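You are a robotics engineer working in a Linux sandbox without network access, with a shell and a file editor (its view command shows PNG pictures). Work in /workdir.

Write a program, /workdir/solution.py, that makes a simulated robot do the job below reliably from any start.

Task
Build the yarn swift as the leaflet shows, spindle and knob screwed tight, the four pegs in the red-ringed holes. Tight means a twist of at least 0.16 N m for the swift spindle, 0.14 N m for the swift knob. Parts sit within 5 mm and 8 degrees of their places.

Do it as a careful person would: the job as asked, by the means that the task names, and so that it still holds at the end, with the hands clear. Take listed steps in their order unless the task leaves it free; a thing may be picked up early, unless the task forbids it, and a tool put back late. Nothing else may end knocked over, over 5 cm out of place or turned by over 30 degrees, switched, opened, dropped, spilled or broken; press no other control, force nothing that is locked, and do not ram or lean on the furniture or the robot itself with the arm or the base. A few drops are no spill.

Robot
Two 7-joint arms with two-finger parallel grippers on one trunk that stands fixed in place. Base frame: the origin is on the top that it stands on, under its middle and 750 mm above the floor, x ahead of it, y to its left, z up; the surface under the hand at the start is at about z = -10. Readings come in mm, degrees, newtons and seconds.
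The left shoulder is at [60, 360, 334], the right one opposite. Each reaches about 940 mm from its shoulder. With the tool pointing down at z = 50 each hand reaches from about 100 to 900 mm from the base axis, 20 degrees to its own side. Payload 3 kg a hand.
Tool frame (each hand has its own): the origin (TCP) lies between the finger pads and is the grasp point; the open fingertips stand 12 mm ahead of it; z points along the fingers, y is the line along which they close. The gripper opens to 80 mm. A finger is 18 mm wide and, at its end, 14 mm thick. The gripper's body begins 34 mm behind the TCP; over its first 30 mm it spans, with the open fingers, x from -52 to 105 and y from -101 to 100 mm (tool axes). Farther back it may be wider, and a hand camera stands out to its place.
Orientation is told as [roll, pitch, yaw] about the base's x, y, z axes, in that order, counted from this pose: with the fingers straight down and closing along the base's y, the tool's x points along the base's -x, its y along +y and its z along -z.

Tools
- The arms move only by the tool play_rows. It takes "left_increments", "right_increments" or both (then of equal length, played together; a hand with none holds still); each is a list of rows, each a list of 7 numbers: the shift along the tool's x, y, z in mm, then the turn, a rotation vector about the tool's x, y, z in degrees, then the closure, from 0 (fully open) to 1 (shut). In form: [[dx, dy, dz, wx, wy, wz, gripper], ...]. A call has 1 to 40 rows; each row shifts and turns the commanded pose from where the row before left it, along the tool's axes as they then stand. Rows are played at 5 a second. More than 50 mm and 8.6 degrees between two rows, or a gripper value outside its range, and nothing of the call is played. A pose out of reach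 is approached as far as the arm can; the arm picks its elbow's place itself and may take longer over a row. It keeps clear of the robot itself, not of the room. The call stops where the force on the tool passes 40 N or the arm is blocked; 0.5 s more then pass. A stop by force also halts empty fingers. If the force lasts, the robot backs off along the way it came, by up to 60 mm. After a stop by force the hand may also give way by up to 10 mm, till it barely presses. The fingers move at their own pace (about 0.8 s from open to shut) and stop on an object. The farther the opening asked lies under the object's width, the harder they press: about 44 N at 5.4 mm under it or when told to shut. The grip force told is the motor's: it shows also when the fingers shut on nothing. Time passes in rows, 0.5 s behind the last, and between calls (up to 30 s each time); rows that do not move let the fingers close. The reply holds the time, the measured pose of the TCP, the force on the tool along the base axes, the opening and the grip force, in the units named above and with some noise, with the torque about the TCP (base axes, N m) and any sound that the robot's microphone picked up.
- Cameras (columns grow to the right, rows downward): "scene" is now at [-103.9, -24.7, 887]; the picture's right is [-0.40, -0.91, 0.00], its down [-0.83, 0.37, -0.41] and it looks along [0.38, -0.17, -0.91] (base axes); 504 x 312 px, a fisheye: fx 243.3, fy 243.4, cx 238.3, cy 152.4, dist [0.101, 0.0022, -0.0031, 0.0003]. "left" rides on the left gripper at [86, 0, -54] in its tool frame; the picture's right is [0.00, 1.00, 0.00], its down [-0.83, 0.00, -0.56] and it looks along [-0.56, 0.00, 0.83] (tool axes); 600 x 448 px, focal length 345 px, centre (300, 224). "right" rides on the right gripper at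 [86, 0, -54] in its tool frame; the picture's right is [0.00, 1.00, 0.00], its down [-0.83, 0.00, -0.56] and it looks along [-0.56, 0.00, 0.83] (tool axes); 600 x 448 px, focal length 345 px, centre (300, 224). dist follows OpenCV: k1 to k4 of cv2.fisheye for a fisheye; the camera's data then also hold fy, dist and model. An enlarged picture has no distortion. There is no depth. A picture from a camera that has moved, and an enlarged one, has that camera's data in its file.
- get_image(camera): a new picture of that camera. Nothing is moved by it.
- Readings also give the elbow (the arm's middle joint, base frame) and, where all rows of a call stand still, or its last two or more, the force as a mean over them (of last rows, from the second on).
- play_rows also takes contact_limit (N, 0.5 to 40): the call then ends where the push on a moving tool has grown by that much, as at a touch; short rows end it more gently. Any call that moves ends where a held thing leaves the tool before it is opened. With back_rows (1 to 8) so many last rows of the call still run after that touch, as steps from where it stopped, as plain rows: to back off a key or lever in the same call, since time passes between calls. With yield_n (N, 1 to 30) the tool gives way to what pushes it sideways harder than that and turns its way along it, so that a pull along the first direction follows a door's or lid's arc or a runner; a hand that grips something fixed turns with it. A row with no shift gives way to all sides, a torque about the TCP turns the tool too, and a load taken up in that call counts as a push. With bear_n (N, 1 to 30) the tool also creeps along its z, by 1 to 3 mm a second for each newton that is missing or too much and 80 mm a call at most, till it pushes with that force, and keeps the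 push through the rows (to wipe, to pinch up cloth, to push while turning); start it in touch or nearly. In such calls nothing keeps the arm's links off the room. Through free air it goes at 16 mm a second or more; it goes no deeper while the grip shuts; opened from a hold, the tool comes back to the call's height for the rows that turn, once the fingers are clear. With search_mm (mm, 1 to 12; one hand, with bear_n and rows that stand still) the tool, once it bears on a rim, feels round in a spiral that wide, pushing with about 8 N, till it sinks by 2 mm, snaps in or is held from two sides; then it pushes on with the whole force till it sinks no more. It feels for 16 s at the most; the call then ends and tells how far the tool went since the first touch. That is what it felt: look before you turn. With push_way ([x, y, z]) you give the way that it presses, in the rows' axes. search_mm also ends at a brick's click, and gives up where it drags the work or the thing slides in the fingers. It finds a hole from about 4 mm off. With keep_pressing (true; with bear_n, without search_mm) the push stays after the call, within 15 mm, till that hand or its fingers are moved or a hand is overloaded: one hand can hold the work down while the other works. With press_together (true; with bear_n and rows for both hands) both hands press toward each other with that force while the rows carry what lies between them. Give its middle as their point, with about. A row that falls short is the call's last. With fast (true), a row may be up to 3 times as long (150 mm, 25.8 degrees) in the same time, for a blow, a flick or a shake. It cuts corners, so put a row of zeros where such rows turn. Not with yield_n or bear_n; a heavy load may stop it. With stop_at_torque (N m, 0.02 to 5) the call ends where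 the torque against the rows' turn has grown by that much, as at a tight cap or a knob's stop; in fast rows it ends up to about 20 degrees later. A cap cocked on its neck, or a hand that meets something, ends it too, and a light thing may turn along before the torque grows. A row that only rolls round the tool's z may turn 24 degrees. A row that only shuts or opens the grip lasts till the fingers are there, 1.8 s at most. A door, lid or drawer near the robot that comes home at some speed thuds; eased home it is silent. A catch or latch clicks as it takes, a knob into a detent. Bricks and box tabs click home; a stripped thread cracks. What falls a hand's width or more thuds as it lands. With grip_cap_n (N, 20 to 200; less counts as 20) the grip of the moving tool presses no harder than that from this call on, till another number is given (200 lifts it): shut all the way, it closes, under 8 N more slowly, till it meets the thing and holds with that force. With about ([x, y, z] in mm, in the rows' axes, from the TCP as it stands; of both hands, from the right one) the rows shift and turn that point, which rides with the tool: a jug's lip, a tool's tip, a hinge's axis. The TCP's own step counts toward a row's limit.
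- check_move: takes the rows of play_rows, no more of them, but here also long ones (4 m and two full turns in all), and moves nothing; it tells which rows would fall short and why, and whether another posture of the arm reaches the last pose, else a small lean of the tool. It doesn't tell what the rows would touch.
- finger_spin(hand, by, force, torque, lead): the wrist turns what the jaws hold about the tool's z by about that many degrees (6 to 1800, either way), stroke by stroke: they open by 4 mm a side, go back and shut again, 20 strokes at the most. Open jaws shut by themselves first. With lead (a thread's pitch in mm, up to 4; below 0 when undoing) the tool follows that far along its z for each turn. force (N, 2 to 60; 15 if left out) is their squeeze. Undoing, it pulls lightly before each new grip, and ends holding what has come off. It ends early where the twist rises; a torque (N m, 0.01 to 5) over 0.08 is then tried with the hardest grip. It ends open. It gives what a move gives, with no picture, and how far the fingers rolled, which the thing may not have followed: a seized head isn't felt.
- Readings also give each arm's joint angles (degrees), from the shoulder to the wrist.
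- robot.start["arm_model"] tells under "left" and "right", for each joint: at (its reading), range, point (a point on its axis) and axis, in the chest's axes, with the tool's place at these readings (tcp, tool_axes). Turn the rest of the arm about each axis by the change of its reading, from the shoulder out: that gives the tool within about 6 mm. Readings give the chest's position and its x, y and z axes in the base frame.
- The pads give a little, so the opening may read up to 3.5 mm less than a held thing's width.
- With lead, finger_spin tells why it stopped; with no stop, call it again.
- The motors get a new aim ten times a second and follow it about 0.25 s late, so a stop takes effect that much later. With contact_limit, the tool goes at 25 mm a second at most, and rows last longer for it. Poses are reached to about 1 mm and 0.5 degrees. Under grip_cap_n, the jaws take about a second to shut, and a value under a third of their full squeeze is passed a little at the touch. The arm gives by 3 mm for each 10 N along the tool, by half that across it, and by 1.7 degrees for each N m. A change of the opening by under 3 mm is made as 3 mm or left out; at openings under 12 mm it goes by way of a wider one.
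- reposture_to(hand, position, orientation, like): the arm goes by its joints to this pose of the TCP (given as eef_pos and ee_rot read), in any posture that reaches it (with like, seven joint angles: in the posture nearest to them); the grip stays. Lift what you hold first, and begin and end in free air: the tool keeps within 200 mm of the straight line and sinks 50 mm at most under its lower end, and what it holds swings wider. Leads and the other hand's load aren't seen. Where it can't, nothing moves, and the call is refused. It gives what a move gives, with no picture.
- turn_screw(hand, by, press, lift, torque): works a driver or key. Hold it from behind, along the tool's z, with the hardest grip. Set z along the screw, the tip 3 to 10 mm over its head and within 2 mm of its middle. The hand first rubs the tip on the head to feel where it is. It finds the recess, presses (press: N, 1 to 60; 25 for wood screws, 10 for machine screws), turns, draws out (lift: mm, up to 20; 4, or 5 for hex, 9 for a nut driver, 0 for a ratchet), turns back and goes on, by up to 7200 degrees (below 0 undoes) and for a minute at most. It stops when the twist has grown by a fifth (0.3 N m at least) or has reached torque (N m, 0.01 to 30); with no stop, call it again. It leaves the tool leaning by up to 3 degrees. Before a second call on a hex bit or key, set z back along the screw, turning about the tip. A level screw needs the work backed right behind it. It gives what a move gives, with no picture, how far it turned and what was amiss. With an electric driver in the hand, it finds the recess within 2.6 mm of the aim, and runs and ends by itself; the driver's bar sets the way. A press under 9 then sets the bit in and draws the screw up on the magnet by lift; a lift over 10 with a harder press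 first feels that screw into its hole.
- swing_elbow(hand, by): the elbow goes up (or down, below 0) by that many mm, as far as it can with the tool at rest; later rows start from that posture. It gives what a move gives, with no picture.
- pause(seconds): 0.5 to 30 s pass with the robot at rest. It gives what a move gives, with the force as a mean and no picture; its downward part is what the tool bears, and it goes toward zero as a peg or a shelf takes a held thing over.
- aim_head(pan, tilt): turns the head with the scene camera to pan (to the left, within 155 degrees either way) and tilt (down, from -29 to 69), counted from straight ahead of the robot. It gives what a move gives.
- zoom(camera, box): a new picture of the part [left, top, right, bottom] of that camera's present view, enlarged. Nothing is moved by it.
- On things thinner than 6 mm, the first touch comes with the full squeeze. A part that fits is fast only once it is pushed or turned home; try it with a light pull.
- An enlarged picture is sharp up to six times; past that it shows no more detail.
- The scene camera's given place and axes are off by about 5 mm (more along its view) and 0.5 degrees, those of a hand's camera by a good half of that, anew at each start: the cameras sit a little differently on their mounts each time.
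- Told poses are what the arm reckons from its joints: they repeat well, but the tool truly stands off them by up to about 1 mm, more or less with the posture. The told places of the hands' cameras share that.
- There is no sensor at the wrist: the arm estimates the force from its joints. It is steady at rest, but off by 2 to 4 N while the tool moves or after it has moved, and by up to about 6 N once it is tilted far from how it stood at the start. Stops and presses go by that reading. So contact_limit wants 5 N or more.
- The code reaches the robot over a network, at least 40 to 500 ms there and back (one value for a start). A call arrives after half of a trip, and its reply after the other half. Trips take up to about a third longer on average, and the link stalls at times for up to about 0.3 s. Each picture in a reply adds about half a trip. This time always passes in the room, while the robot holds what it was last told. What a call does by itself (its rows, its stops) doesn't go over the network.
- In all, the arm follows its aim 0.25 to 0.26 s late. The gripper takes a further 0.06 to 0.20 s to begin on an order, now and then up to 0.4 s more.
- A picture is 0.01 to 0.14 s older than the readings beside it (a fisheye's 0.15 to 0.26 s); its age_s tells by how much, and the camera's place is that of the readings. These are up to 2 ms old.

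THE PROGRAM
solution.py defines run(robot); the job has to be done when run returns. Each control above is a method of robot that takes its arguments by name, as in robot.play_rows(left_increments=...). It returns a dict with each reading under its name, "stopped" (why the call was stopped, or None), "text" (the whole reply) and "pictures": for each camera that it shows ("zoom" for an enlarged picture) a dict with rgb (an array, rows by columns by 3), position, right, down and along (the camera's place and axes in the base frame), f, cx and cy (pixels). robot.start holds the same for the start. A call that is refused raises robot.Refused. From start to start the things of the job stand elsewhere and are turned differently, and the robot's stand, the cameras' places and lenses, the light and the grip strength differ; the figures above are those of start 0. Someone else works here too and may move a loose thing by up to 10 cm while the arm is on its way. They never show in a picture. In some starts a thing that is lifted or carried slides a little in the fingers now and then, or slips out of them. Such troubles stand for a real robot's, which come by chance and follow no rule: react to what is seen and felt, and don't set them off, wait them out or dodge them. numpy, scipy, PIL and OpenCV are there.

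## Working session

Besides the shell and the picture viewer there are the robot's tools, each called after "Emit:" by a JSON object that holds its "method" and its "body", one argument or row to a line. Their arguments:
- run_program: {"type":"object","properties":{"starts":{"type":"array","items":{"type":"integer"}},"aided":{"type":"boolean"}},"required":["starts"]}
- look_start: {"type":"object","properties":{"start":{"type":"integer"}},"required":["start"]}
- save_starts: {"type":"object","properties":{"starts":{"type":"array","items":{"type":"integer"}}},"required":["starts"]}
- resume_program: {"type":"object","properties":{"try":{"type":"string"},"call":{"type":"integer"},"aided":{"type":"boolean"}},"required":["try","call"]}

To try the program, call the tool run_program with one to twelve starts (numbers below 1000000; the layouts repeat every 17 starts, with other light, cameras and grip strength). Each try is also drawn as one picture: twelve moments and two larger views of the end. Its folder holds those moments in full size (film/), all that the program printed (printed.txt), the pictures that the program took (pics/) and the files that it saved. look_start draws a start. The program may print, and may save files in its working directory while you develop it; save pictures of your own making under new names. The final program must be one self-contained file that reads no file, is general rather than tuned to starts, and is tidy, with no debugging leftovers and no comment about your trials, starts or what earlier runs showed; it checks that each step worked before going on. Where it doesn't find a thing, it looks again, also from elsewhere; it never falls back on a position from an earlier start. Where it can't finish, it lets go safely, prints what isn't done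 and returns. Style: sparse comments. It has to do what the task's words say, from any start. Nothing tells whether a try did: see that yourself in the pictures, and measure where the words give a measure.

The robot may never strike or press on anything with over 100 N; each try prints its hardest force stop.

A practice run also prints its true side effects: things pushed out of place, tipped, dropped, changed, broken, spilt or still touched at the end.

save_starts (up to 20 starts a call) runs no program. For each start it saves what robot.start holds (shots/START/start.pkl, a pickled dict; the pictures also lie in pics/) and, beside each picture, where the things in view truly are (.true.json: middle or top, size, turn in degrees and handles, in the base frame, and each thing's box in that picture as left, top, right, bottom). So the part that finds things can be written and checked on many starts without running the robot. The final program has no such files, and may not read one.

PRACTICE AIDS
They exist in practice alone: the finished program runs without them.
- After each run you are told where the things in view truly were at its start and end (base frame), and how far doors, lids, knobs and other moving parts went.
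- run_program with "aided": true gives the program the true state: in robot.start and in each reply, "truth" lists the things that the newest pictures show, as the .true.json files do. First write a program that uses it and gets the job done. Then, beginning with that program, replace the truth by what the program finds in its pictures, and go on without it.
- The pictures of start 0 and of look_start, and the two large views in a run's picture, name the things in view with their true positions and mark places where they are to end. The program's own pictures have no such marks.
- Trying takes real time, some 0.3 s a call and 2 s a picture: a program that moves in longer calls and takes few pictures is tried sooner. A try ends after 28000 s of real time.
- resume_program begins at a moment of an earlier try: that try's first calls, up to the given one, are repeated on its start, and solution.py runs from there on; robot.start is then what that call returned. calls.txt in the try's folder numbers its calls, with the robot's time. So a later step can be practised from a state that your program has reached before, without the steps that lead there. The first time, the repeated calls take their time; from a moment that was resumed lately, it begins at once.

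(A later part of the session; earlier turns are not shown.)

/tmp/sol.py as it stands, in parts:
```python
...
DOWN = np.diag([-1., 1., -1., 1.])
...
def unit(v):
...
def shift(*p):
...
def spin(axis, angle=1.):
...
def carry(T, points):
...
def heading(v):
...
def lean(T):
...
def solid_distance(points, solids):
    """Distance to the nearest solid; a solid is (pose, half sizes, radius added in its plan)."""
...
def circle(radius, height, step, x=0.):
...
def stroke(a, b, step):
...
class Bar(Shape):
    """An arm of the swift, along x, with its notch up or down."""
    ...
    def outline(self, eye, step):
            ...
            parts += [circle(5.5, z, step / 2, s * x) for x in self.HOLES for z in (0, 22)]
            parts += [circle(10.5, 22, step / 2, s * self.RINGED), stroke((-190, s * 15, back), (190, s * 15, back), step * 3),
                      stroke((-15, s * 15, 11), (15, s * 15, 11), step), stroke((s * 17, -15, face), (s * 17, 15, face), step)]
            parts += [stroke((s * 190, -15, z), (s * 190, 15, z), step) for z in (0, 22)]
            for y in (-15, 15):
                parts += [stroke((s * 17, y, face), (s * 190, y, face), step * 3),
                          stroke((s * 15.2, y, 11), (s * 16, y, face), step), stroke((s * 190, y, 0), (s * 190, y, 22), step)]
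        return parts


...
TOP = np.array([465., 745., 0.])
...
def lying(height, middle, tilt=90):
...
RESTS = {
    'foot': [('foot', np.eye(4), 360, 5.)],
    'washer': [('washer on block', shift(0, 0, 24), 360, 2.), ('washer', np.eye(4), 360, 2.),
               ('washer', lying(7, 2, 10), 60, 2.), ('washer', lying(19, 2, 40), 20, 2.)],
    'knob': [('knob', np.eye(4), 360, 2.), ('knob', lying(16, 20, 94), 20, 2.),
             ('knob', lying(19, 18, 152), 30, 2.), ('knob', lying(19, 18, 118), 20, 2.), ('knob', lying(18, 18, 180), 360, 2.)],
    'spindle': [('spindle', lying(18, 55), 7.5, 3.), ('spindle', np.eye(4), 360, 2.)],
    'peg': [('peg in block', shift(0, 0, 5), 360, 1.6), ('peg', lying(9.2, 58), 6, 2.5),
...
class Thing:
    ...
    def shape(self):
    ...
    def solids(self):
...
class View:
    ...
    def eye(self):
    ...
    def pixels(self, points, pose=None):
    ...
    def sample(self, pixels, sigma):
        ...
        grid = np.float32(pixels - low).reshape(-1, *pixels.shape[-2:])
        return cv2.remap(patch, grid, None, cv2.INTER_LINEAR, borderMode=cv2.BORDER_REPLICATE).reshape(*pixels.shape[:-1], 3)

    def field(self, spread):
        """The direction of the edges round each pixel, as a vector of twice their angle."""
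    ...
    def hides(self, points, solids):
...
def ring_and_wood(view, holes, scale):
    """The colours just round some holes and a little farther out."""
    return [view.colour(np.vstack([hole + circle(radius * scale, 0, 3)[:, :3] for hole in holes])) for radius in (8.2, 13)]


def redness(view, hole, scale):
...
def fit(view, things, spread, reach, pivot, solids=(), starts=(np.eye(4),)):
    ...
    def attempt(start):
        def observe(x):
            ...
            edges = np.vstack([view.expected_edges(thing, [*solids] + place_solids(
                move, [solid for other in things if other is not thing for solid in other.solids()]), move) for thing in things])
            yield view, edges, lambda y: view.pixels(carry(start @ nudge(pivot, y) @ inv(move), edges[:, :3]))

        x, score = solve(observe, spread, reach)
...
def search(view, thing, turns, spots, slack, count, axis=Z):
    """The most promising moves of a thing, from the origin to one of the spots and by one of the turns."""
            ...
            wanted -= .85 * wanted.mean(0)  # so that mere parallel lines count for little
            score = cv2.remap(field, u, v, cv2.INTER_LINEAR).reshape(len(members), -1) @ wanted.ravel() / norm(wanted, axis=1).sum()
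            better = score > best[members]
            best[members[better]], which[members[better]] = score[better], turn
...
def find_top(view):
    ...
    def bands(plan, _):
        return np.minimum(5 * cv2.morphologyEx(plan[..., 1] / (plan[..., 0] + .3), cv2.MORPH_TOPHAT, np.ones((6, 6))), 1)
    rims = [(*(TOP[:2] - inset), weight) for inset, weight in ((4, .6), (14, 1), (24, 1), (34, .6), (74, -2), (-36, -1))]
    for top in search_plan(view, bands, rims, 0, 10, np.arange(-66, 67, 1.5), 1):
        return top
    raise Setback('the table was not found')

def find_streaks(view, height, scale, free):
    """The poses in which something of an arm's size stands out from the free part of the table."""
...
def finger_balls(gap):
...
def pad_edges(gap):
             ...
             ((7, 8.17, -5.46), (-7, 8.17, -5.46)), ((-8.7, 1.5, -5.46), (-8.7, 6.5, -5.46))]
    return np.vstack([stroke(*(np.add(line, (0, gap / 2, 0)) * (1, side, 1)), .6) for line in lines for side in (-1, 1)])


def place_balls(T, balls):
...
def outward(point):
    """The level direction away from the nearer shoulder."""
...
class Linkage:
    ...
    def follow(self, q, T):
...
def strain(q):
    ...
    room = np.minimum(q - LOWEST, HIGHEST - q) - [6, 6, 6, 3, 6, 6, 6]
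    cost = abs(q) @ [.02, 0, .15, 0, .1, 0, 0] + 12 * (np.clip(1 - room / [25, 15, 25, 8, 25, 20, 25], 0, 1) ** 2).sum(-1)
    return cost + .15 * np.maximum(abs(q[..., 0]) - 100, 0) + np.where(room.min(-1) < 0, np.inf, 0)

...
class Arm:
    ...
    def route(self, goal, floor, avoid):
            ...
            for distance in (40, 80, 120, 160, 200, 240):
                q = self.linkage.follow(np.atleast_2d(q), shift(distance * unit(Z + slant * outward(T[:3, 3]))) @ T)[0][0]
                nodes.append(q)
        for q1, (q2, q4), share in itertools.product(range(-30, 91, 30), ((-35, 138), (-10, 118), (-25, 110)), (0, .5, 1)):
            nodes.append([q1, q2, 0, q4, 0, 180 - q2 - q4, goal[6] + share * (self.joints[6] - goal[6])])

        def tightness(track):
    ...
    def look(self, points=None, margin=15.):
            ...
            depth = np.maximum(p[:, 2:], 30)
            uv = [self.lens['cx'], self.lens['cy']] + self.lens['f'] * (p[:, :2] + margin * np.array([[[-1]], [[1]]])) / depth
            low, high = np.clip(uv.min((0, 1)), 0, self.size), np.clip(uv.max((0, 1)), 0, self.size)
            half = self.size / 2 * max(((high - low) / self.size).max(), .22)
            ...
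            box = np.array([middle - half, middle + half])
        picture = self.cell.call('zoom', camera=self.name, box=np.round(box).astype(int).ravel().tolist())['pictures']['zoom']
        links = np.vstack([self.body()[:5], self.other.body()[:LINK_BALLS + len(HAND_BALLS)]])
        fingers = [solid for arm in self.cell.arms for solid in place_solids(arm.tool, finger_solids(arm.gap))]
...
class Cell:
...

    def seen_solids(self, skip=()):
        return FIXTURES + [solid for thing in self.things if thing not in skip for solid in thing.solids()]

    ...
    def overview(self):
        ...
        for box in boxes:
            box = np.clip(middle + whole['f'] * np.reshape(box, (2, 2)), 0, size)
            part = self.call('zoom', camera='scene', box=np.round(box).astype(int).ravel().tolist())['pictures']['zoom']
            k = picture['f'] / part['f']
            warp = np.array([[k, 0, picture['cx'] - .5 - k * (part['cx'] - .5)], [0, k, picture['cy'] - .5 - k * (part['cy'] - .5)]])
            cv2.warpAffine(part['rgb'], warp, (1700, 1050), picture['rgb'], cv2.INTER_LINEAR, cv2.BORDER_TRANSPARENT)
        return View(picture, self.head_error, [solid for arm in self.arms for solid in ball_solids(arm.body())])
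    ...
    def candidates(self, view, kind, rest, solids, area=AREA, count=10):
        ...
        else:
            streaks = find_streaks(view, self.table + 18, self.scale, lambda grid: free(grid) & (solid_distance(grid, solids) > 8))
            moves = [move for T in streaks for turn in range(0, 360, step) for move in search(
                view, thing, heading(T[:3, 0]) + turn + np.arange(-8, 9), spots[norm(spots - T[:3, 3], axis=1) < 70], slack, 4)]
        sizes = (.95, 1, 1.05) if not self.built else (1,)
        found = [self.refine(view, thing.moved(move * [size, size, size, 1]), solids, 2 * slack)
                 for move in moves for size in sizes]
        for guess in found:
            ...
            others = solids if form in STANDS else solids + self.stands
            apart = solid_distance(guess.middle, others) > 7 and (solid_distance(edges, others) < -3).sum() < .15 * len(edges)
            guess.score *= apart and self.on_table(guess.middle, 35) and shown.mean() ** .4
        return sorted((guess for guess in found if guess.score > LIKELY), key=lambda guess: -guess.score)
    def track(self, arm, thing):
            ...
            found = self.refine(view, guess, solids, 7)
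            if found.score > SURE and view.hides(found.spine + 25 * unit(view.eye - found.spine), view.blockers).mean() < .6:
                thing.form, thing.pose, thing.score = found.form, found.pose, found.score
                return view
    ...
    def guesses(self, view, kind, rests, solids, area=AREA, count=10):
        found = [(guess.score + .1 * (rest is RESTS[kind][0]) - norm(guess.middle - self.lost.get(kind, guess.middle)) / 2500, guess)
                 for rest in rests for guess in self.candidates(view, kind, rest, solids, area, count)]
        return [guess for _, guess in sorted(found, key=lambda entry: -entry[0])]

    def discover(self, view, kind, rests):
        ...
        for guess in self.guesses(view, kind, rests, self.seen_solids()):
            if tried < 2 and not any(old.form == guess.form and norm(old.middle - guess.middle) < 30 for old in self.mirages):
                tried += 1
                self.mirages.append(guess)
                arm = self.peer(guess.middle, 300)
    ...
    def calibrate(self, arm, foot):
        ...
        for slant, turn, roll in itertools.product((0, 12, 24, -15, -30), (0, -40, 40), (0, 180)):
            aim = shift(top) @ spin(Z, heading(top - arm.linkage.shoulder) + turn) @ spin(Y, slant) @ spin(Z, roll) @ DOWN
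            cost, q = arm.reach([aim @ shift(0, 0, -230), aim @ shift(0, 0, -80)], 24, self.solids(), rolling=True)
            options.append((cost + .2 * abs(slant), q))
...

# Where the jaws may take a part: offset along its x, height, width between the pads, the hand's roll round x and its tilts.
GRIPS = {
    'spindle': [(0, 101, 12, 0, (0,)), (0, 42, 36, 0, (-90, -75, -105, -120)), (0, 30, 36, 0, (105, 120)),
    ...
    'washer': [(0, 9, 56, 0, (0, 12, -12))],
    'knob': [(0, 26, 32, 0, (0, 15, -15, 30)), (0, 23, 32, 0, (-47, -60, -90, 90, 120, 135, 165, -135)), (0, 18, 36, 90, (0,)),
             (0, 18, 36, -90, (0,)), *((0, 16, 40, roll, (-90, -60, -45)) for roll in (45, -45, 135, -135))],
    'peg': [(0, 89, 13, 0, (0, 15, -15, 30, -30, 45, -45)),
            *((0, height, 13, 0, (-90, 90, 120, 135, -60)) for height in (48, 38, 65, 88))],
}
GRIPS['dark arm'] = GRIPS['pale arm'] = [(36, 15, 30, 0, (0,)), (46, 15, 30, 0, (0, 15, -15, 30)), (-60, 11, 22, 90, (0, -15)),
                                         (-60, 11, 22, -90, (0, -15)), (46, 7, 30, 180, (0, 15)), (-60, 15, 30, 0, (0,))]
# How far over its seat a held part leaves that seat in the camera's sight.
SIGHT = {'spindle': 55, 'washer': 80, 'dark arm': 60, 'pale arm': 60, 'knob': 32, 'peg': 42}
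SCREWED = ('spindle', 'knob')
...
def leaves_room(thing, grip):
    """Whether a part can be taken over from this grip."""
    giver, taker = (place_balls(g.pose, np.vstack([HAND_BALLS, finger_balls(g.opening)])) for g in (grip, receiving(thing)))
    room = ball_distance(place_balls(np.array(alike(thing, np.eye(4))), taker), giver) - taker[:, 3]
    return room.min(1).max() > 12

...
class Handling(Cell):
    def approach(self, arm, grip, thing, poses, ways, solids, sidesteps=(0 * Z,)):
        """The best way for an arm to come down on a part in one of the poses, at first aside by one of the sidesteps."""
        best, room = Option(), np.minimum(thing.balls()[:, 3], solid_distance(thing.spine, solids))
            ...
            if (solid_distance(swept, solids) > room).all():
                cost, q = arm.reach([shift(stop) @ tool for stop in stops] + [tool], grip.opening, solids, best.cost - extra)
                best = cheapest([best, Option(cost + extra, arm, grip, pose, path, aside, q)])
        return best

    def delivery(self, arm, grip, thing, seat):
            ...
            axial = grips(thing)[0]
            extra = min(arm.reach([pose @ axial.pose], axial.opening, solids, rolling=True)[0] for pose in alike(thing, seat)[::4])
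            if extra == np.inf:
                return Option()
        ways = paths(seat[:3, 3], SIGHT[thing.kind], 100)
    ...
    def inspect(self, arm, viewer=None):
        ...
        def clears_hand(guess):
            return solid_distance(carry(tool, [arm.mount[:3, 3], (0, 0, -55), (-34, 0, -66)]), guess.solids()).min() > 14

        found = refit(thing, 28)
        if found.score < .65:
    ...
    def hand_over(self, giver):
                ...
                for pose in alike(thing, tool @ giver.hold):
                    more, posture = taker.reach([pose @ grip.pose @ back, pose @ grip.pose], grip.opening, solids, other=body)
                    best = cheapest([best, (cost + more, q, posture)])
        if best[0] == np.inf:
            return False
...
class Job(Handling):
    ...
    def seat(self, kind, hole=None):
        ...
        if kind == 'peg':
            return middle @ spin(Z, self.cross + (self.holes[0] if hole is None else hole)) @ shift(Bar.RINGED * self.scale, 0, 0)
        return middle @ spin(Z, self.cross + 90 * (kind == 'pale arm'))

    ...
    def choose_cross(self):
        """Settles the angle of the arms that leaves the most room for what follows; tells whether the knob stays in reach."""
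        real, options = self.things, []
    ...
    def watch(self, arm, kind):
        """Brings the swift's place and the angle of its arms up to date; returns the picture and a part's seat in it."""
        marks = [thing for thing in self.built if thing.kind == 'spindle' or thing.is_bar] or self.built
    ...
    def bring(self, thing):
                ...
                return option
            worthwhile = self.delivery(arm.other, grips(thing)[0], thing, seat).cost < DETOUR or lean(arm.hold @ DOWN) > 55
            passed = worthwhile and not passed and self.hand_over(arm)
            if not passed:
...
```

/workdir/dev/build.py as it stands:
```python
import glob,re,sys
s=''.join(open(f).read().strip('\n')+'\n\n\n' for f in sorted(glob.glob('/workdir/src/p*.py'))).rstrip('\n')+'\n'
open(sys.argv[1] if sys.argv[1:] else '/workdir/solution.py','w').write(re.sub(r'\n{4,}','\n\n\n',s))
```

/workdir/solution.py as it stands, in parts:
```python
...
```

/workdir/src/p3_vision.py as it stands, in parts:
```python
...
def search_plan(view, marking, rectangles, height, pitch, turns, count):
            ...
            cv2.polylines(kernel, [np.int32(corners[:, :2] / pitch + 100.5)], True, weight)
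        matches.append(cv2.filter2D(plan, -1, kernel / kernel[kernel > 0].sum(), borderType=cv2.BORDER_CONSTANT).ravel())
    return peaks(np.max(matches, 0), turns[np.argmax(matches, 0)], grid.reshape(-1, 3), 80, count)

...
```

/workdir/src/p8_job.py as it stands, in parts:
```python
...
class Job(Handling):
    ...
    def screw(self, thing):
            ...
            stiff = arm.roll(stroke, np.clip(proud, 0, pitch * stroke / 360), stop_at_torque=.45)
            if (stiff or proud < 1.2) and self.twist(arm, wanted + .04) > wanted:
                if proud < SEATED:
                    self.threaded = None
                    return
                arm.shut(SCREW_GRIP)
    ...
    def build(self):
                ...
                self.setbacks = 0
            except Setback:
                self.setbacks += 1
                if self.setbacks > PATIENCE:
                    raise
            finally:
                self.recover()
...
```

```bash
cd /workdir && cp -r src dev/src_before_wrap && cat > /tmp/wrap.py <<'E'
import glob
R=[
("""            parts += [circle(10.5, 22, step / 2, s * self.RINGED), stroke((-190, s * 15, back), (190, s * 15, back), step * 3),
                      stroke((-15, s * 15, 11), (15, s * 15, 11), step), stroke((s * 17, -15, face), (s * 17, 15, face), step)]
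""","""            parts += [circle(10.5, 22, step / 2, s * self.RINGED),
                      stroke((-190, s * 15, back), (190, s * 15, back), step * 3),
                      stroke((-15, s * 15, 11), (15, s * 15, 11), step),
                      stroke((s * 17, -15, face), (s * 17, 15, face), step)]
"""),
("""                          stroke((s * 15.2, y, 11), (s * 16, y, face), step), stroke((s * 190, y, 0), (s * 190, y, 22), step)]
""","""                          stroke((s * 15.2, y, 11), (s * 16, y, face), step),
                          stroke((s * 190, y, 0), (s * 190, y, 22), step)]
"""),
("""    'knob': [('knob', np.eye(4), 360, 2.), ('knob', lying(16, 20, 94), 20, 2.),
             ('knob', lying(19, 18, 152), 30, 2.), ('knob', lying(19, 18, 118), 20, 2.), ('knob', lying(18, 18, 180), 360, 2.)],
""","""    'knob': [('knob', np.eye(4), 360, 2.), ('knob', lying(16, 20, 94), 20, 2.), ('knob', lying(19, 18, 152), 30, 2.),
             ('knob', lying(19, 18, 118), 20, 2.), ('knob', lying(18, 18, 180), 360, 2.)],
"""),
("""        return cv2.remap(patch, grid, None, cv2.INTER_LINEAR, borderMode=cv2.BORDER_REPLICATE).reshape(*pixels.shape[:-1], 3)
""","""        return cv2.remap(patch, grid, None, cv2.INTER_LINEAR,
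                         borderMode=cv2.BORDER_REPLICATE).reshape(*pixels.shape[:-1], 3)
"""),
("""for hole in holes])) for radius in (8.2, 13)]
""","""for hole in holes]))
            for radius in (8.2, 13)]
"""),
("""                move, [solid for other in things if other is not thing for solid in other.solids()]), move) for thing in things])
""","""                move, [solid for other in things if other is not thing for solid in other.solids()]), move)
                for thing in things])
"""),
("""            score = cv2.remap(field, u, v, cv2.INTER_LINEAR).reshape(len(members), -1) @ wanted.ravel() / norm(wanted, axis=1).sum()
""","""            score = (cv2.remap(field, u, v, cv2.INTER_LINEAR).reshape(len(members), -1) @ wanted.ravel()
                     / norm(wanted, axis=1).sum())
"""),
("""        return np.minimum(5 * cv2.morphologyEx(plan[..., 1] / (plan[..., 0] + .3), cv2.MORPH_TOPHAT, np.ones((6, 6))), 1)
    rims = [(*(TOP[:2] - inset), weight) for inset, weight in ((4, .6), (14, 1), (24, 1), (34, .6), (74, -2), (-36, -1))]
""","""        return np.minimum(
            5 * cv2.morphologyEx(plan[..., 1] / (plan[..., 0] + .3), cv2.MORPH_TOPHAT, np.ones((6, 6))), 1)
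    rims = [(*(TOP[:2] - inset), weight)
            for inset, weight in ((4, .6), (14, 1), (24, 1), (34, .6), (74, -2), (-36, -1))]
"""),
("""* (1, side, 1)), .6) for line in lines for side in (-1, 1)])
""","""* (1, side, 1)), .6)
                      for line in lines for side in (-1, 1)])
"""),
("""    cost = abs(q) @ [.02, 0, .15, 0, .1, 0, 0] + 12 * (np.clip(1 - room / [25, 15, 25, 8, 25, 20, 25], 0, 1) ** 2).sum(-1)
""","""    cost = (abs(q) @ [.02, 0, .15, 0, .1, 0, 0]
            + 12 * (np.clip(1 - room / [25, 15, 25, 8, 25, 20, 25], 0, 1) ** 2).sum(-1))
"""),
("""                q = self.linkage.follow(np.atleast_2d(q), shift(distance * unit(Z + slant * outward(T[:3, 3]))) @ T)[0][0]
""","""                q = self.linkage.follow(np.atleast_2d(q),
                                        shift(distance * unit(Z + slant * outward(T[:3, 3]))) @ T)[0][0]
"""),
("""        for q1, (q2, q4), share in itertools.product(range(-30, 91, 30), ((-35, 138), (-10, 118), (-25, 110)), (0, .5, 1)):
""","""        for q1, (q2, q4), share in itertools.product(
                range(-30, 91, 30), ((-35, 138), (-10, 118), (-25, 110)), (0, .5, 1)):
"""),
("""            uv = [self.lens['cx'], self.lens['cy']] + self.lens['f'] * (p[:, :2] + margin * np.array([[[-1]], [[1]]])) / depth
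""","""            uv = ([self.lens['cx'], self.lens['cy']]
                  + self.lens['f'] * (p[:, :2] + margin * np.array([[[-1]], [[1]]])) / depth)
"""),
("""        picture = self.cell.call('zoom', camera=self.name, box=np.round(box).astype(int).ravel().tolist())['pictures']['zoom']
""","""        picture = self.cell.zoom(self.name, box)
"""),
("""            box = np.clip(middle + whole['f'] * np.reshape(box, (2, 2)), 0, size)
            part = self.call('zoom', camera='scene', box=np.round(box).astype(int).ravel().tolist())['pictures']['zoom']
""","""            part = self.zoom('scene', np.clip(middle + whole['f'] * np.reshape(box, (2, 2)), 0, size))
"""),
("""    def seen_solids(self, skip=()):
""","""    def zoom(self, camera, corners):
        return self.call('zoom', camera=camera, box=np.round(corners).astype(int).ravel().tolist())['pictures']['zoom']

    def seen_solids(self, skip=()):
"""),
("""k * (part['cx'] - .5)], [0, k, picture""","""k * (part['cx'] - .5)],
                             [0, k, picture"""),
("""            streaks = find_streaks(view, self.table + 18, self.scale, lambda grid: free(grid) & (solid_distance(grid, solids) > 8))
            moves = [move for T in streaks for turn in range(0, 360, step) for move in search(
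                view, thing, heading(T[:3, 0]) + turn + np.arange(-8, 9), spots[norm(spots - T[:3, 3], axis=1) < 70], slack, 4)]
""","""            streaks = find_streaks(view, self.table + 18, self.scale,
                                   lambda grid: free(grid) & (solid_distance(grid, solids) > 8))
            moves = [move for T in streaks for turn in range(0, 360, step)
                     for move in search(view, thing, heading(T[:3, 0]) + turn + np.arange(-8, 9),
                                        spots[norm(spots - T[:3, 3], axis=1) < 70], slack, 4)]
"""),
("""            apart = solid_distance(guess.middle, others) > 7 and (solid_distance(edges, others) < -3).sum() < .15 * len(edges)
""","""            apart = (solid_distance(guess.middle, others) > 7
                     and (solid_distance(edges, others) < -3).sum() < .15 * len(edges))
"""),
("""            if found.score > SURE and view.hides(found.spine + 25 * unit(view.eye - found.spine), view.blockers).mean() < .6:
""","""            if (found.score > SURE
                    and view.hides(found.spine + 25 * unit(view.eye - found.spine), view.blockers).mean() < .6):
"""),
("""        found = [(guess.score + .1 * (rest is RESTS[kind][0]) - norm(guess.middle - self.lost.get(kind, guess.middle)) / 2500, guess)
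""","""        found = [(guess.score + .1 * (rest is RESTS[kind][0])
                  - norm(guess.middle - self.lost.get(kind, guess.middle)) / 2500, guess)
"""),
("""            if tried < 2 and not any(old.form == guess.form and norm(old.middle - guess.middle) < 30 for old in self.mirages):
""","""            if tried < 2 and not any(old.form == guess.form and norm(old.middle - guess.middle) < 30
                                     for old in self.mirages):
"""),
("""            aim = shift(top) @ spin(Z, heading(top - arm.linkage.shoulder) + turn) @ spin(Y, slant) @ spin(Z, roll) @ DOWN
""","""            aim = (shift(top) @ spin(Z, heading(top - arm.linkage.shoulder) + turn)
                   @ spin(Y, slant) @ spin(Z, roll) @ DOWN)
"""),
("""# Where the jaws may take a part: offset along its x, height, width between the pads, the hand's roll round x and its tilts.
""","""# Where the jaws may take a part: offset along x, height, width between the pads, the hand's roll round x, its tilts.
"""),
("""    'knob': [(0, 26, 32, 0, (0, 15, -15, 30)), (0, 23, 32, 0, (-47, -60, -90, 90, 120, 135, 165, -135)), (0, 18, 36, 90, (0,)),
             (0, 18, 36, -90, (0,)), *((0, 16, 40, roll, (-90, -60, -45)) for roll in (45, -45, 135, -135))],
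""","""    'knob': [(0, 26, 32, 0, (0, 15, -15, 30)), (0, 23, 32, 0, (-47, -60, -90, 90, 120, 135, 165, -135)),
             (0, 18, 36, 90, (0,)), (0, 18, 36, -90, (0,)),
             *((0, 16, 40, roll, (-90, -60, -45)) for roll in (45, -45, 135, -135))],
"""),
("""GRIPS['dark arm'] = GRIPS['pale arm'] = [(36, 15, 30, 0, (0,)), (46, 15, 30, 0, (0, 15, -15, 30)), (-60, 11, 22, 90, (0, -15)),
                                         (-60, 11, 22, -90, (0, -15)), (46, 7, 30, 180, (0, 15)), (-60, 15, 30, 0, (0,))]
""","""GRIPS['dark arm'] = GRIPS['pale arm'] = [
    (36, 15, 30, 0, (0,)), (46, 15, 30, 0, (0, 15, -15, 30)), (-60, 11, 22, 90, (0, -15)),
    (-60, 11, 22, -90, (0, -15)), (46, 7, 30, 180, (0, 15)), (-60, 15, 30, 0, (0,))]
"""),
("""finger_balls(g.opening)])) for g in (grip, receiving(thing)))
""","""finger_balls(g.opening)]))
                    for g in (grip, receiving(thing)))
"""),
('''"""The best way for an arm to come down on a part in one of the poses, at first aside by one of the sidesteps."""''',
 '''"""The best way for an arm to come down on a part in one of the poses, at first off by a sidestep."""'''),
("""                cost, q = arm.reach([shift(stop) @ tool for stop in stops] + [tool], grip.opening, solids, best.cost - extra)
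""","""                cost, q = arm.reach([shift(stop) @ tool for stop in stops] + [tool],
                                    grip.opening, solids, best.cost - extra)
"""),
("""solids, rolling=True)[0] for pose in alike(thing, seat)[::4])
""","""solids, rolling=True)[0]
                        for pose in alike(thing, seat)[::4])
"""),
("""            return solid_distance(carry(tool, [arm.mount[:3, 3], (0, 0, -55), (-34, 0, -66)]), guess.solids()).min() > 14
""","""            return solid_distance(carry(tool, [arm.mount[:3, 3], (0, 0, -55), (-34, 0, -66)]),
                                  guess.solids()).min() > 14
"""),
("""                    more, posture = taker.reach([pose @ grip.pose @ back, pose @ grip.pose], grip.opening, solids, other=body)
""","""                    more, posture = taker.reach([pose @ grip.pose @ back, pose @ grip.pose],
                                                grip.opening, solids, other=body)
"""),
("""            return middle @ spin(Z, self.cross + (self.holes[0] if hole is None else hole)) @ shift(Bar.RINGED * self.scale, 0, 0)
""","""            return (middle @ spin(Z, self.cross + (self.holes[0] if hole is None else hole))
                    @ shift(Bar.RINGED * self.scale, 0, 0))
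"""),
('''"""Settles the angle of the arms that leaves the most room for what follows; tells whether the knob stays in reach."""''',
 '''"""Settles the arms' angle that leaves the most room later on; tells whether the knob stays in reach."""'''),
('''"""Brings the swift's place and the angle of its arms up to date; returns the picture and a part's seat in it."""''',
 '''"""Brings the swift's place and its arms' angle up to date; returns the picture and a part's seat in it."""'''),
("""            worthwhile = self.delivery(arm.other, grips(thing)[0], thing, seat).cost < DETOUR or lean(arm.hold @ DOWN) > 55
""","""            worthwhile = (self.delivery(arm.other, grips(thing)[0], thing, seat).cost < DETOUR
                          or lean(arm.hold @ DOWN) > 55)
"""),
]
F={f:open(f).read() for f in sorted(glob.glob('/workdir/src/p*.py'))}
for a,b in R:
    hit=[f for f in F if a in F[f]]
    assert len(hit)==1 and F[hit[0]].count(a)==1,(a,hit)
    F[hit[0]]=F[hit[0]].replace(a,b)
for f in F: open(f,'w').write(F[f])
E
python /tmp/wrap.py && python dev/build.py /tmp/sol2.py && python - <<'E'
import ast,difflib
a,b=(ast.unparse(ast.parse(open(f).read())).splitlines() for f in ('/tmp/sol.py','/tmp/sol2.py'))
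for l in difflib.unified_diff(a,b,n=0,lineterm=''): print(l[:200])
print(max(len(l) for l in open('/tmp/sol2.py').read().splitlines()))
E
python dev/build.py && wc solution.py && cp solution.py dev/solution_051.py; df -h /workdir | tail -1; ls
```

```text
--- 
+++ 
@@ -840 +840 @@
-        picture = self.cell.call('zoom', camera=self.name, box=np.round(box).astype(int).ravel().tolist())['pictures']['zoom']
+        picture = self.cell.zoom(self.name, box)
@@ -894,0 +895,3 @@
+    def zoom(self, camera, corners):
+        return self.call('zoom', camera=camera, box=np.round(corners).astype(int).ravel().tolist())['pictures']['zoom']
+
@@ -917,2 +920 @@
-            box = np.clip(middle + whole['f'] * np.reshape(box, (2, 2)), 0, size)
-            part = self.call('zoom', camera='scene', box=np.round(box).astype(int).ravel().tolist())['pictures']['zoom']
+            part = self.zoom('scene', np.clip(middle + whole['f'] * np.reshape(box, (2, 2)), 0, size))
@@ -1166 +1168 @@
-        """The best way for an arm to come down on a part in one of the poses, at first aside by one of the sidesteps."""
+        """The best way for an arm to come down on a part in one of the poses, at first off by a sidestep."""
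@@ -1366 +1368 @@
-        """Settles the angle of the arms that leaves the most room for what follows; tells whether the knob stays in reach."""
+        """Settles the arms' angle that leaves the most room later on; tells whether the knob stays in reach."""
@@ -1397 +1399 @@
-        """Brings the swift's place and the angle of its arms up to date; returns the picture and a part's seat in it."""
+        """Brings the swift's place and its arms' angle up to date; returns the picture and a part's seat in it."""
121
 1920 11561 93741 solution.py
/dev/vda        252G  5.4G   76G   7% /
dev
pics
runs
shots
solution.py
src
start0
```

```bash
cd /workdir && python - <<'E'
f='src/p3_vision.py'
s=open(f).read()
a="""        matches.append(cv2.filter2D(plan, -1, kernel / kernel[kernel > 0].sum(), borderType=cv2.BORDER_CONSTANT).ravel())
"""
b="""        kernel /= kernel[kernel > 0].sum()
        matches.append(cv2.filter2D(plan, -1, kernel, borderType=cv2.BORDER_CONSTANT).ravel())
"""
assert a in s
open(f,'w').write(s.replace(a,b))
E
python dev/build.py && cp solution.py dev/solution_051.py && awk 'length>120' solution.py | wc -l && python -c "import solution" && grep -n "^# ---" -B3 solution.py | head -40
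```

```text
0
23-    """A step did not work out and may be tried again."""
24-
25-
26:# ---------------------------------------------------------------- geometry
--
111-    return shift(np.add(low, high) / 2), np.subtract(high, low) / 2, radius
112-
113-
114:# ---------------------------------------------------------------- shapes, at the kit's nominal size
--
307-        return np.column_stack([np.multiply(balls, self.scale), np.full(len(balls), 25)])
308-
309-
310:# ---------------------------------------------------------------- seeing
--
545-    return search_plan(view, streaks, rectangles, height, 6, np.arange(0, 180, 3), 3)
546-
547-
548:# ---------------------------------------------------------------- the robot's body
--
698-    return cost + .15 * np.maximum(abs(q[..., 0]) - 100, 0) + np.where(room.min(-1) < 0, np.inf, 0)
699-
700-
701:# ---------------------------------------------------------------- one arm
--
1018-    return foot.moved(nudge(foot.pose, x[:7]), score), nudge(shift(lens), x[7:13])
1019-
1020-
1021:# ---------------------------------------------------------------- the robot and what it knows
--
1288-        return foot
1289-
1290-
1291:# ---------------------------------------------------------------- taking and carrying
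--
1542-        arm.retreat()
1543-
1544-
1545:# ---------------------------------------------------------------- the job
```

Emit:
{"method": "run_program", "body": {
  "starts": [221,222,223,224,225,226]
}}

```text
start 221: the program ran to its end; ended at 1075 s after 650 calls; force stops 0; side effects: none; picture: runs/051_start221/film.png
truly, at the start (base frame, mm): limestone swift foot middle [281.0, -1.0, 27.0], turned 4.0 degrees; brass washer middle [466.0, -21.0, 18.0], turned -75.0 degrees; dark swift arm middle [333.0, 203.0, 2.0], turned 3.0 degrees; pale swift arm middle [383.0, 384.0, 2.0], turned 3.0 degrees; skein peg middle [278.0, -253.0, 57.0], turned -102.0 degrees; skein peg middle [267.0, -305.0, 57.0], turned -102.0 degrees; skein peg middle [255.0, -357.0, 57.0], turned -102.0 degrees; skein peg middle [244.0, -408.0, 57.0], turned -102.0 degrees; swift spindle middle [38.0, -211.0, 9.0], turned 63.0 degrees; swift knob middle [448.0, -295.0, 9.0], turned 8.0 degrees; leaflet middle [663.0, -336.0, 127.0], turned -100.0 degrees; peg block middle [261.0, -331.0, 1.0], turned -102.0 degrees; washer block middle [466.0, -21.0, 7.0], turned -75.0 degrees
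truly, at the end (base frame, mm): limestone swift foot middle [281.0, -1.0, 27.0], turned 4.0 degrees; dark swift arm middle [281.0, 0.0, 156.0], turned -135.0 degrees; pale swift arm middle [281.0, 0.0, 156.0], turned 135.0 degrees; skein peg middle [386.0, 103.0, 212.0], turned -90.0 degrees; skein peg middle [177.0, 105.0, 212.0], turned -31.0 degrees; skein peg middle [176.0, -103.0, 212.0], turned -1.0 degrees; skein peg middle [385.0, -105.0, 212.0], turned -179.0 degrees; swift spindle middle [281.0, -1.0, 116.0], turned -140.0 degrees; swift knob middle [281.0, -1.0, 189.0], turned 20.0 degrees
The swift is built.

start 222: the program ran to its end; ended at 1066 s after 608 calls; force stops 0; side effects: none; picture: runs/051_start222/film.png
truly, at the start (base frame, mm): limestone swift foot middle [408.0, 264.0, 25.0], turned 91.0 degrees; brass washer middle [413.0, 108.0, 17.0], turned -70.0 degrees; dark swift arm middle [335.0, 427.0, 3.0], turned 13.0 degrees; pale swift arm middle [185.0, 520.0, 3.0], turned 0.0 degrees; skein peg middle [141.0, -7.0, 51.0], turned -86.0 degrees; skein peg middle [145.0, -53.0, 51.0], turned -86.0 degrees; skein peg middle [148.0, -100.0, 51.0], turned -86.0 degrees; skein peg middle [152.0, -146.0, 51.0], turned -86.0 degrees; swift spindle middle [387.0, -139.0, 10.0], turned 60.0 degrees; swift knob middle [234.0, 188.0, 10.0], turned 67.0 degrees; leaflet middle [658.0, 146.0, 119.0], turned -82.0 degrees; washer block middle [413.0, 108.0, 8.0], turned -70.0 degrees
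truly, at the end (base frame, mm): limestone swift foot middle [408.0, 264.0, 25.0], turned 91.0 degrees; dark swift arm middle [408.0, 263.0, 138.0], turned -31.0 degrees; pale swift arm middle [408.0, 263.0, 138.0], turned 59.0 degrees; skein peg middle [297.0, 329.0, 187.0], turned -147.0 degrees; skein peg middle [473.0, 373.0, 187.0], turned 152.0 degrees; skein peg middle [517.0, 198.0, 187.0], turned 153.0 degrees; skein peg middle [342.0, 153.0, 187.0], turned 32.0 degrees; swift spindle middle [408.0, 264.0, 103.0], turned -44.0 degrees; swift knob middle [408.0, 264.0, 167.0], turned -45.0 degrees
The swift is built.

start 223: the program ran to its end; ended at 1341 s after 724 calls; force stops 0; side effects: none; picture: runs/051_start223/film.png
truly, at the start (base frame, mm): limestone swift foot middle [361.0, 22.0, 30.0], turned 120.0 degrees; brass washer middle [178.0, -97.0, 21.0], turned -131.0 degrees; dark swift arm middle [410.0, 174.0, 6.0], turned -40.0 degrees; pale swift arm middle [429.0, 383.0, 6.0], turned 169.0 degrees; skein peg middle [69.0, -130.0, 58.0], turned -136.0 degrees; skein peg middle [34.0, -165.0, 58.0], turned -136.0 degrees; skein peg middle [-2.0, -200.0, 58.0], turned -136.0 degrees; skein peg middle [-37.0, -234.0, 58.0], turned -136.0 degrees; swift spindle middle [165.0, 43.0, 13.0], turned -135.0 degrees; swift knob middle [129.0, -208.0, 13.0], turned -165.0 degrees; leaflet middle [289.0, -413.0, 136.0], turned -124.0 degrees
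truly, at the end (base frame, mm): limestone swift foot middle [360.0, 22.0, 30.0], turned 120.0 degrees; brass washer middle [361.0, 22.0, 137.0], turned 105.0 degrees; dark swift arm middle [360.0, 22.0, 150.0], turned -104.0 degrees; pale swift arm middle [360.0, 22.0, 150.0], turned 166.0 degrees; skein peg middle [393.0, 154.0, 203.0], turned 32.0 degrees; skein peg middle [227.0, 54.0, 203.0], turned -119.0 degrees; skein peg middle [327.0, -111.0, 203.0], turned 121.0 degrees; skein peg middle [494.0, -11.0, 203.0], turned 91.0 degrees; swift spindle middle [360.0, 22.0, 113.0], turned 136.0 degrees; swift knob middle [360.0, 22.0, 181.0], turned 63.0 degrees
The swift is built.

start 224: the program ran to its end; ended at 1182 s after 680 calls; force stops 0; side effects: none; picture: runs/051_start224/film.png
truly, at the start (base frame, mm): limestone swift foot middle [357.0, 127.0, 28.0], turned 87.0 degrees; brass washer middle [272.0, -65.0, 20.0], turned -77.0 degrees; dark swift arm middle [319.0, 285.0, 6.0], turned -174.0 degrees; pale swift arm middle [368.0, 454.0, 6.0], turned 175.0 degrees; skein peg middle [90.0, -72.0, 54.0], turned -57.0 degrees; skein peg middle [116.0, -111.0, 54.0], turned -57.0 degrees; skein peg middle [141.0, -150.0, 54.0], turned -57.0 degrees; skein peg middle [167.0, -189.0, 54.0], turned -57.0 degrees; swift spindle middle [382.0, -141.0, 12.0], turned -79.0 degrees; swift knob middle [281.0, -147.0, 12.0], turned 67.0 degrees; leaflet middle [671.0, -177.0, 122.0], turned -104.0 degrees; washer block middle [272.0, -65.0, 10.0], turned -77.0 degrees
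truly, at the end (base frame, mm): limestone swift foot middle [357.0, 126.0, 28.0], turned 87.0 degrees; dark swift arm middle [357.0, 126.0, 141.0], turned -16.0 degrees; pale swift arm middle [357.0, 126.0, 141.0], turned 74.0 degrees; skein peg middle [481.0, 91.0, 190.0], turned -44.0 degrees; skein peg middle [322.0, 3.0, 190.0], turned 18.0 degrees; skein peg middle [393.0, 250.0, 190.0], turned -43.0 degrees; skein peg middle [234.0, 160.0, 191.0], turned -13.0 degrees; swift spindle middle [357.0, 126.0, 106.0], turned -170.0 degrees; swift knob middle [357.0, 126.0, 170.0], turned -20.0 degrees
The swift is built.

start 225: the program ran to its end; ended at 1372 s after 674 calls; force stops 0; side effects: none; picture: runs/051_start225/film.png
truly, at the start (base frame, mm): limestone swift foot middle [198.0, 162.0, 32.0], turned 159.0 degrees; brass washer middle [432.0, 9.0, 23.0], turned -58.0 degrees; dark swift arm middle [354.0, 406.0, 7.0], turned 173.0 degrees; pale swift arm middle [478.0, 548.0, 7.0], turned -177.0 degrees; skein peg middle [264.0, -20.0, 63.0], turned -85.0 degrees; skein peg middle [268.0, -74.0, 63.0], turned -85.0 degrees; skein peg middle [273.0, -128.0, 63.0], turned -85.0 degrees; skein peg middle [278.0, -182.0, 63.0], turned -85.0 degrees; swift spindle middle [405.0, -155.0, 14.0], turned -107.0 degrees; swift knob middle [188.0, -2.0, 14.0], turned -47.0 degrees; leaflet middle [688.0, -143.0, 126.0], turned -78.0 degrees; washer block middle [432.0, 9.0, 12.0], turned -58.0 degrees
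truly, at the end (base frame, mm): limestone swift foot middle [198.0, 162.0, 32.0], turned 159.0 degrees; dark swift arm middle [198.0, 162.0, 164.0], turned 74.0 degrees; pale swift arm middle [198.0, 162.0, 164.0], turned 164.0 degrees; skein peg middle [239.0, 307.0, 221.0], turned -73.0 degrees; skein peg middle [53.0, 203.0, 221.0], turned 170.0 degrees; skein peg middle [157.0, 17.0, 221.0], turned -11.0 degrees; skein peg middle [343.0, 122.0, 221.0], turned 18.0 degrees; swift spindle middle [198.0, 162.0, 123.0], turned -14.0 degrees; swift knob middle [198.0, 162.0, 197.0], turned 151.0 degrees
The swift is built.

start 226: the program ran to its end; ended at 1037 s after 619 calls; force stops 0; side effects: none; picture: runs/051_start226/film.png
truly, at the start (base frame, mm): limestone swift foot middle [386.0, 263.0, 30.0], turned -108.0 degrees; brass washer middle [450.0, 87.0, 21.0], turned -113.0 degrees; dark swift arm middle [333.0, 411.0, 5.0], turned 5.0 degrees; pale swift arm middle [383.0, 562.0, 5.0], turned 20.0 degrees; skein peg middle [160.0, 39.0, 59.0], turned -104.0 degrees; skein peg middle [147.0, -11.0, 59.0], turned -104.0 degrees; skein peg middle [135.0, -61.0, 59.0], turned -104.0 degrees; skein peg middle [122.0, -111.0, 59.0], turned -104.0 degrees; swift spindle middle [438.0, -66.0, 13.0], turned 91.0 degrees; swift knob middle [241.0, 192.0, 13.0], turned -5.0 degrees; leaflet middle [664.0, 66.0, 122.0], turned -79.0 degrees; washer block middle [450.0, 87.0, 11.0], turned -113.0 degrees
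truly, at the end (base frame, mm): limestone swift foot middle [386.0, 263.0, 30.0], turned -108.0 degrees; dark swift arm middle [386.0, 264.0, 154.0], turned -120.0 degrees; pale swift arm middle [386.0, 263.0, 154.0], turned -30.0 degrees; skein peg middle [264.0, 333.0, 209.0], turned 165.0 degrees; skein peg middle [457.0, 387.0, 209.0], turned -15.0 degrees; skein peg middle [315.0, 140.0, 209.0], turned 135.0 degrees; skein peg middle [511.0, 192.0, 209.0], turned -14.0 degrees; swift spindle middle [386.0, 263.0, 116.0], turned 43.0 degrees; swift knob middle [386.0, 263.0, 186.0], turned 101.0 degrees
The swift is built.
```

```bash
cd /workdir && cmp solution.py dev/solution_051.py && ls runs/051_start221 runs/051_start221/film && head -5 runs/051_start221/calls.txt | cut -c1-300 && grep -n "stop_at_torque" runs/051_start221/calls.txt | head -8 | cut -c1-400; cat dev/pz.py; cat dev/rep.sh
```

```text
runs/051_start221:
calls.txt
film
film.png
pics
printed.txt
solution.py

runs/051_start221/film:
00_0s.png
01_33s.png
02_81s.png
03_109s.png
04_160s.png
05_222s.png
06_310s.png
07_456s.png
08_670s.png
09_787s.png
10_925s.png
11_1075s.png
1 1.0 s play_rows
2 2.2 s play_rows
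3 3.8 s reposture_to
4 5.4 s reposture_to
5 6.1 s play_rows
"""python dev/pz.py RUN first last cols scale -> /tmp/s.png : the program's zoom pictures by call number"""
import sys,glob,cv2,numpy as np
run,a,b,cols,k=sys.argv[1],int(sys.argv[2]),int(sys.argv[3]),int(sys.argv[4]),float(sys.argv[5])
d=glob.glob(f'/workdir/runs/{run}*')[0]
calls=[int(l.split()[0]) for l in open(d+'/calls.txt') if l.split()[-1]=='zoom']
fs=sorted(glob.glob(d+'/pics/*_zoom.png'),key=lambda f:int(f.split('/')[-1].split('_')[0]))
print(len(calls),len(fs)); ims=[]
for c,f in zip(calls[::-1],fs[::-1]):
    if a<=c<=b:
        im=cv2.resize(cv2.imread(f),(int(600*k),int(448*k)),interpolation=cv2.INTER_AREA); cv2.putText(im,str(c),(4,16),0,.6,(0,255,255),2); ims.insert(0,im)
while len(ims)%cols: ims.append(ims[0]*0)
cv2.imwrite('/tmp/s.png',np.vstack([np.hstack(ims[i:i+cols]) for i in range(0,len(ims),cols)]))
#!/bin/bash
for d in /workdir/runs/$1_start*; do s=${d##*start}; echo "== $s (L$((s%17))) added $(grep -c ADDED $d/log.txt) F=$(grep -m1 ' gap ' $d/log.txt | awk '{print $6}') $(grep twist $d/log.txt | awk '{printf "%s ",$3}')"; grep "SETBACK\|GAP let\|VERDICT\|Error\|set_down\|turn_cross" $d/log.txt | cut -c1-170 | head -${2:-9}; done
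```

View /workdir/runs/051_start221/film.png

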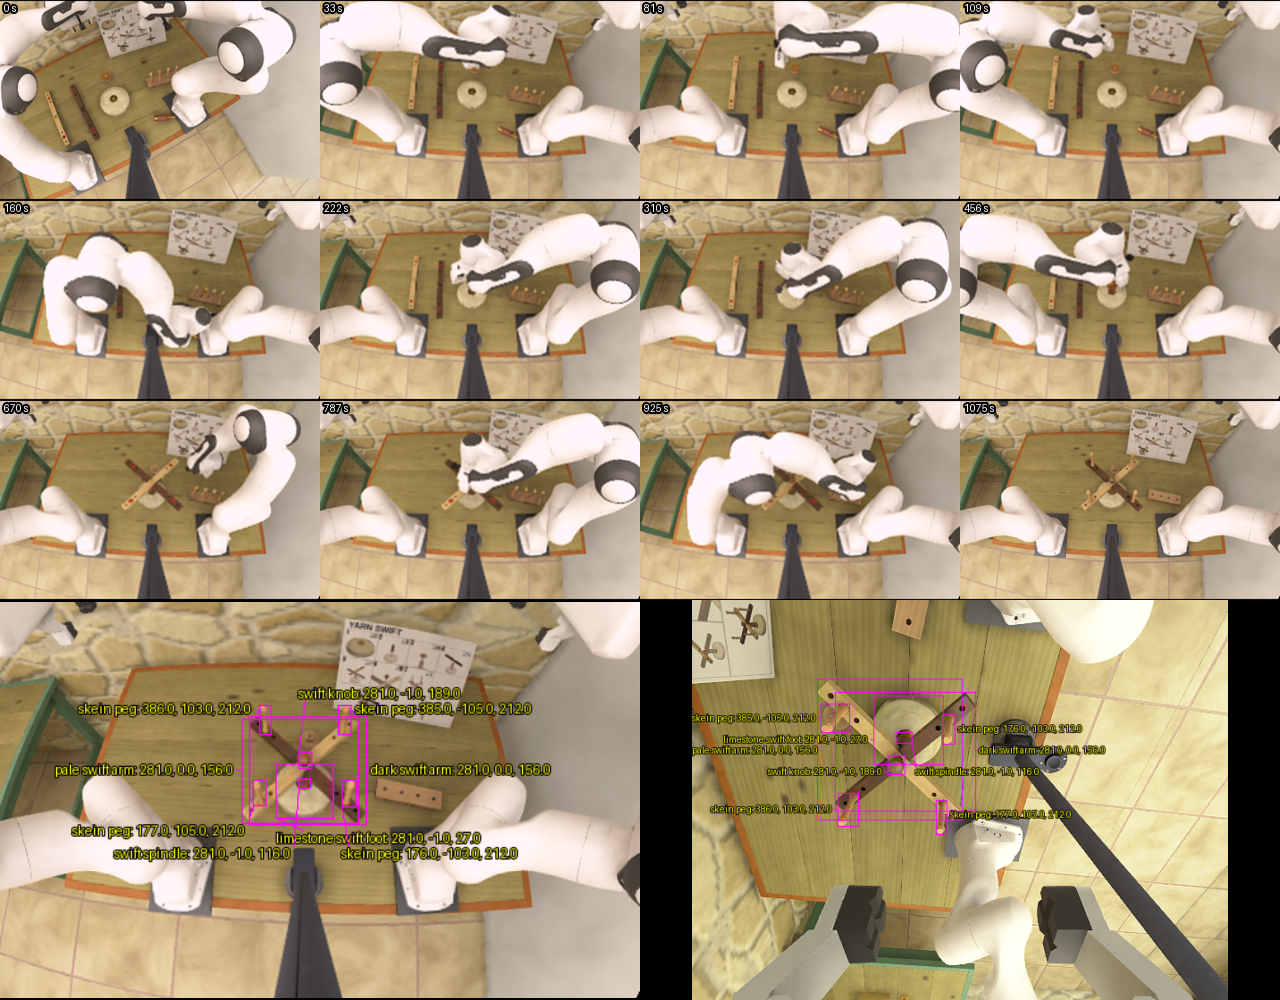

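```bash
cd /workdir && python - <<'E'
f='src/p8_job.py'
s=open(f).read()
for a,b in [
("""            if (stiff or proud < 1.2) and self.twist(arm, wanted + .04) > wanted:
                if proud < SEATED:
                    self.threaded = None
""","""            twist = self.twist(arm, wanted + .04) if stiff or proud < 1.2 else 0
            if twist > wanted:
                if proud < SEATED:
                    print(f'The {kind} is tight: it withstands {twist:.2f} N m.')
                    self.threaded = None
"""),
("""            except Setback:
                self.setbacks += 1
                if self.setbacks > PATIENCE:
                    raise
""","""            except Setback as reason:
                self.setbacks += 1
                if self.setbacks > PATIENCE:
                    raise
                print(f'Trying again: {reason}.')
""")]:
    assert s.count(a)==1
    s=s.replace(a,b)
open(f,'w').write(s)
E
python dev/build.py && cp solution.py dev/solution_052.py && python -c "import solution" && diff dev/solution_051.py solution.py
cat > dev/judge.py <<'E'
"""stdin lines: start  bar_z_at_start  foot(x y z)  dark(x y z turn)  pale(x y z turn)  4 x peg(x y z)  spindle(x y z)  knob(x y z)"""
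import sys,numpy as np
for l in sys.stdin:
    v=np.array(l.split(),float)
    if not len(v): continue
    st,b0,foot,dark,pale,pegs,sp,kn=v[0],v[1],v[2:5],v[5:9],v[9:13],v[13:25].reshape(4,3),v[25:28],v[28:31]
    s=np.linalg.norm(pegs[:,:2]-pegs[:,:2].mean(0),axis=1).mean()/140; z0=np.mean([b0-11*s,foot[2]-35*s])
    at=lambda h,r=0,a=0: np.array([foot[0]+r*s*np.cos(np.radians(a)),foot[1]+r*s*np.sin(np.radians(a)),z0+h*s])
    e=dict(spindle=sp-at(118.5),dark=dark[:3]-at(156.3),pale=pale[:3]-at(156.3),knob=kn-at(187.3))
    for k in range(4): e[f'peg{k}']=min((p-at(209.3,140,dark[3]+90*k) for p in pegs),key=np.linalg.norm)
    print(int(st),f's={s:.3f} cross {abs((dark[3]-pale[3])%180-90):.0f} deg off;',' '.join(f'{k} {np.linalg.norm(d):.1f}' for k,d in e.items()))
E
python dev/judge.py <<'E'
221 2 281 -1 27 281 0 156 -135 281 0 156 135 386 103 212 177 105 212 176 -103 212 385 -105 212 281 -1 116 281 -1 189
222 3 408 264 25 408 263 138 -31 408 263 138 59 297 329 187 473 373 187 517 198 187 342 153 187 408 264 103 408 264 167
223 6 360 22 30 360 22 150 -104 360 22 150 166 393 154 203 227 54 203 327 -111 203 494 -11 203 360 22 113 360 22 181
224 6 357 126 28 357 126 141 -16 357 126 141 74 481 91 190 322 3 190 393 250 190 234 160 191 357 126 106 357 126 170
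225 7 198 162 32 198 162 164 74 198 162 164 164 239 307 221 53 203 221 157 17 221 343 122 221 198 162 123 198 162 197
226 5 386 263 30 386 264 154 -120 386 263 154 -30 264 333 209 457 387 209 315 140 209 511 192 209 386 263 116 386 263 186
E
```

```text
1806c1806,1807
<             if (stiff or proud < 1.2) and self.twist(arm, wanted + .04) > wanted:
---
>             twist = self.twist(arm, wanted + .04) if stiff or proud < 1.2 else 0
>             if twist > wanted:
1807a1809
>                     print(f'The {kind} is tight: it withstands {twist:.2f} N m.')
1892c1894
<             except Setback:
---
>             except Setback as reason:
1895a1898
>                 print(f'Trying again: {reason}.')
221 s=1.053 cross 0 deg off; spindle 0.9 dark 1.5 pale 1.5 knob 1.5 peg0 2.7 peg1 1.4 peg2 1.5 peg3 2.2
222 s=0.914 cross 0 deg off; spindle 1.7 dark 2.3 pale 2.3 knob 2.8 peg0 2.7 peg1 2.9 peg2 3.1 peg3 2.9
223 s=0.978 cross 0 deg off; spindle 1.6 dark 1.6 pale 1.6 knob 2.3 peg0 2.7 peg1 2.9 peg2 2.9 peg3 3.0
224 s=0.917 cross 0 deg off; spindle 1.4 dark 1.8 pale 1.8 knob 2.4 peg0 2.3 peg1 2.3 peg2 3.5 peg3 2.3
225 s=1.076 cross 0 deg off; spindle 0.8 dark 1.1 pale 1.1 knob 0.7 peg0 1.2 peg1 1.2 peg2 1.2 peg3 1.9
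226 s=1.017 cross 0 deg off; spindle 1.4 dark 1.4 pale 1.0 knob 1.5 peg0 2.1 peg1 2.7 peg2 2.2 peg3 2.7
```

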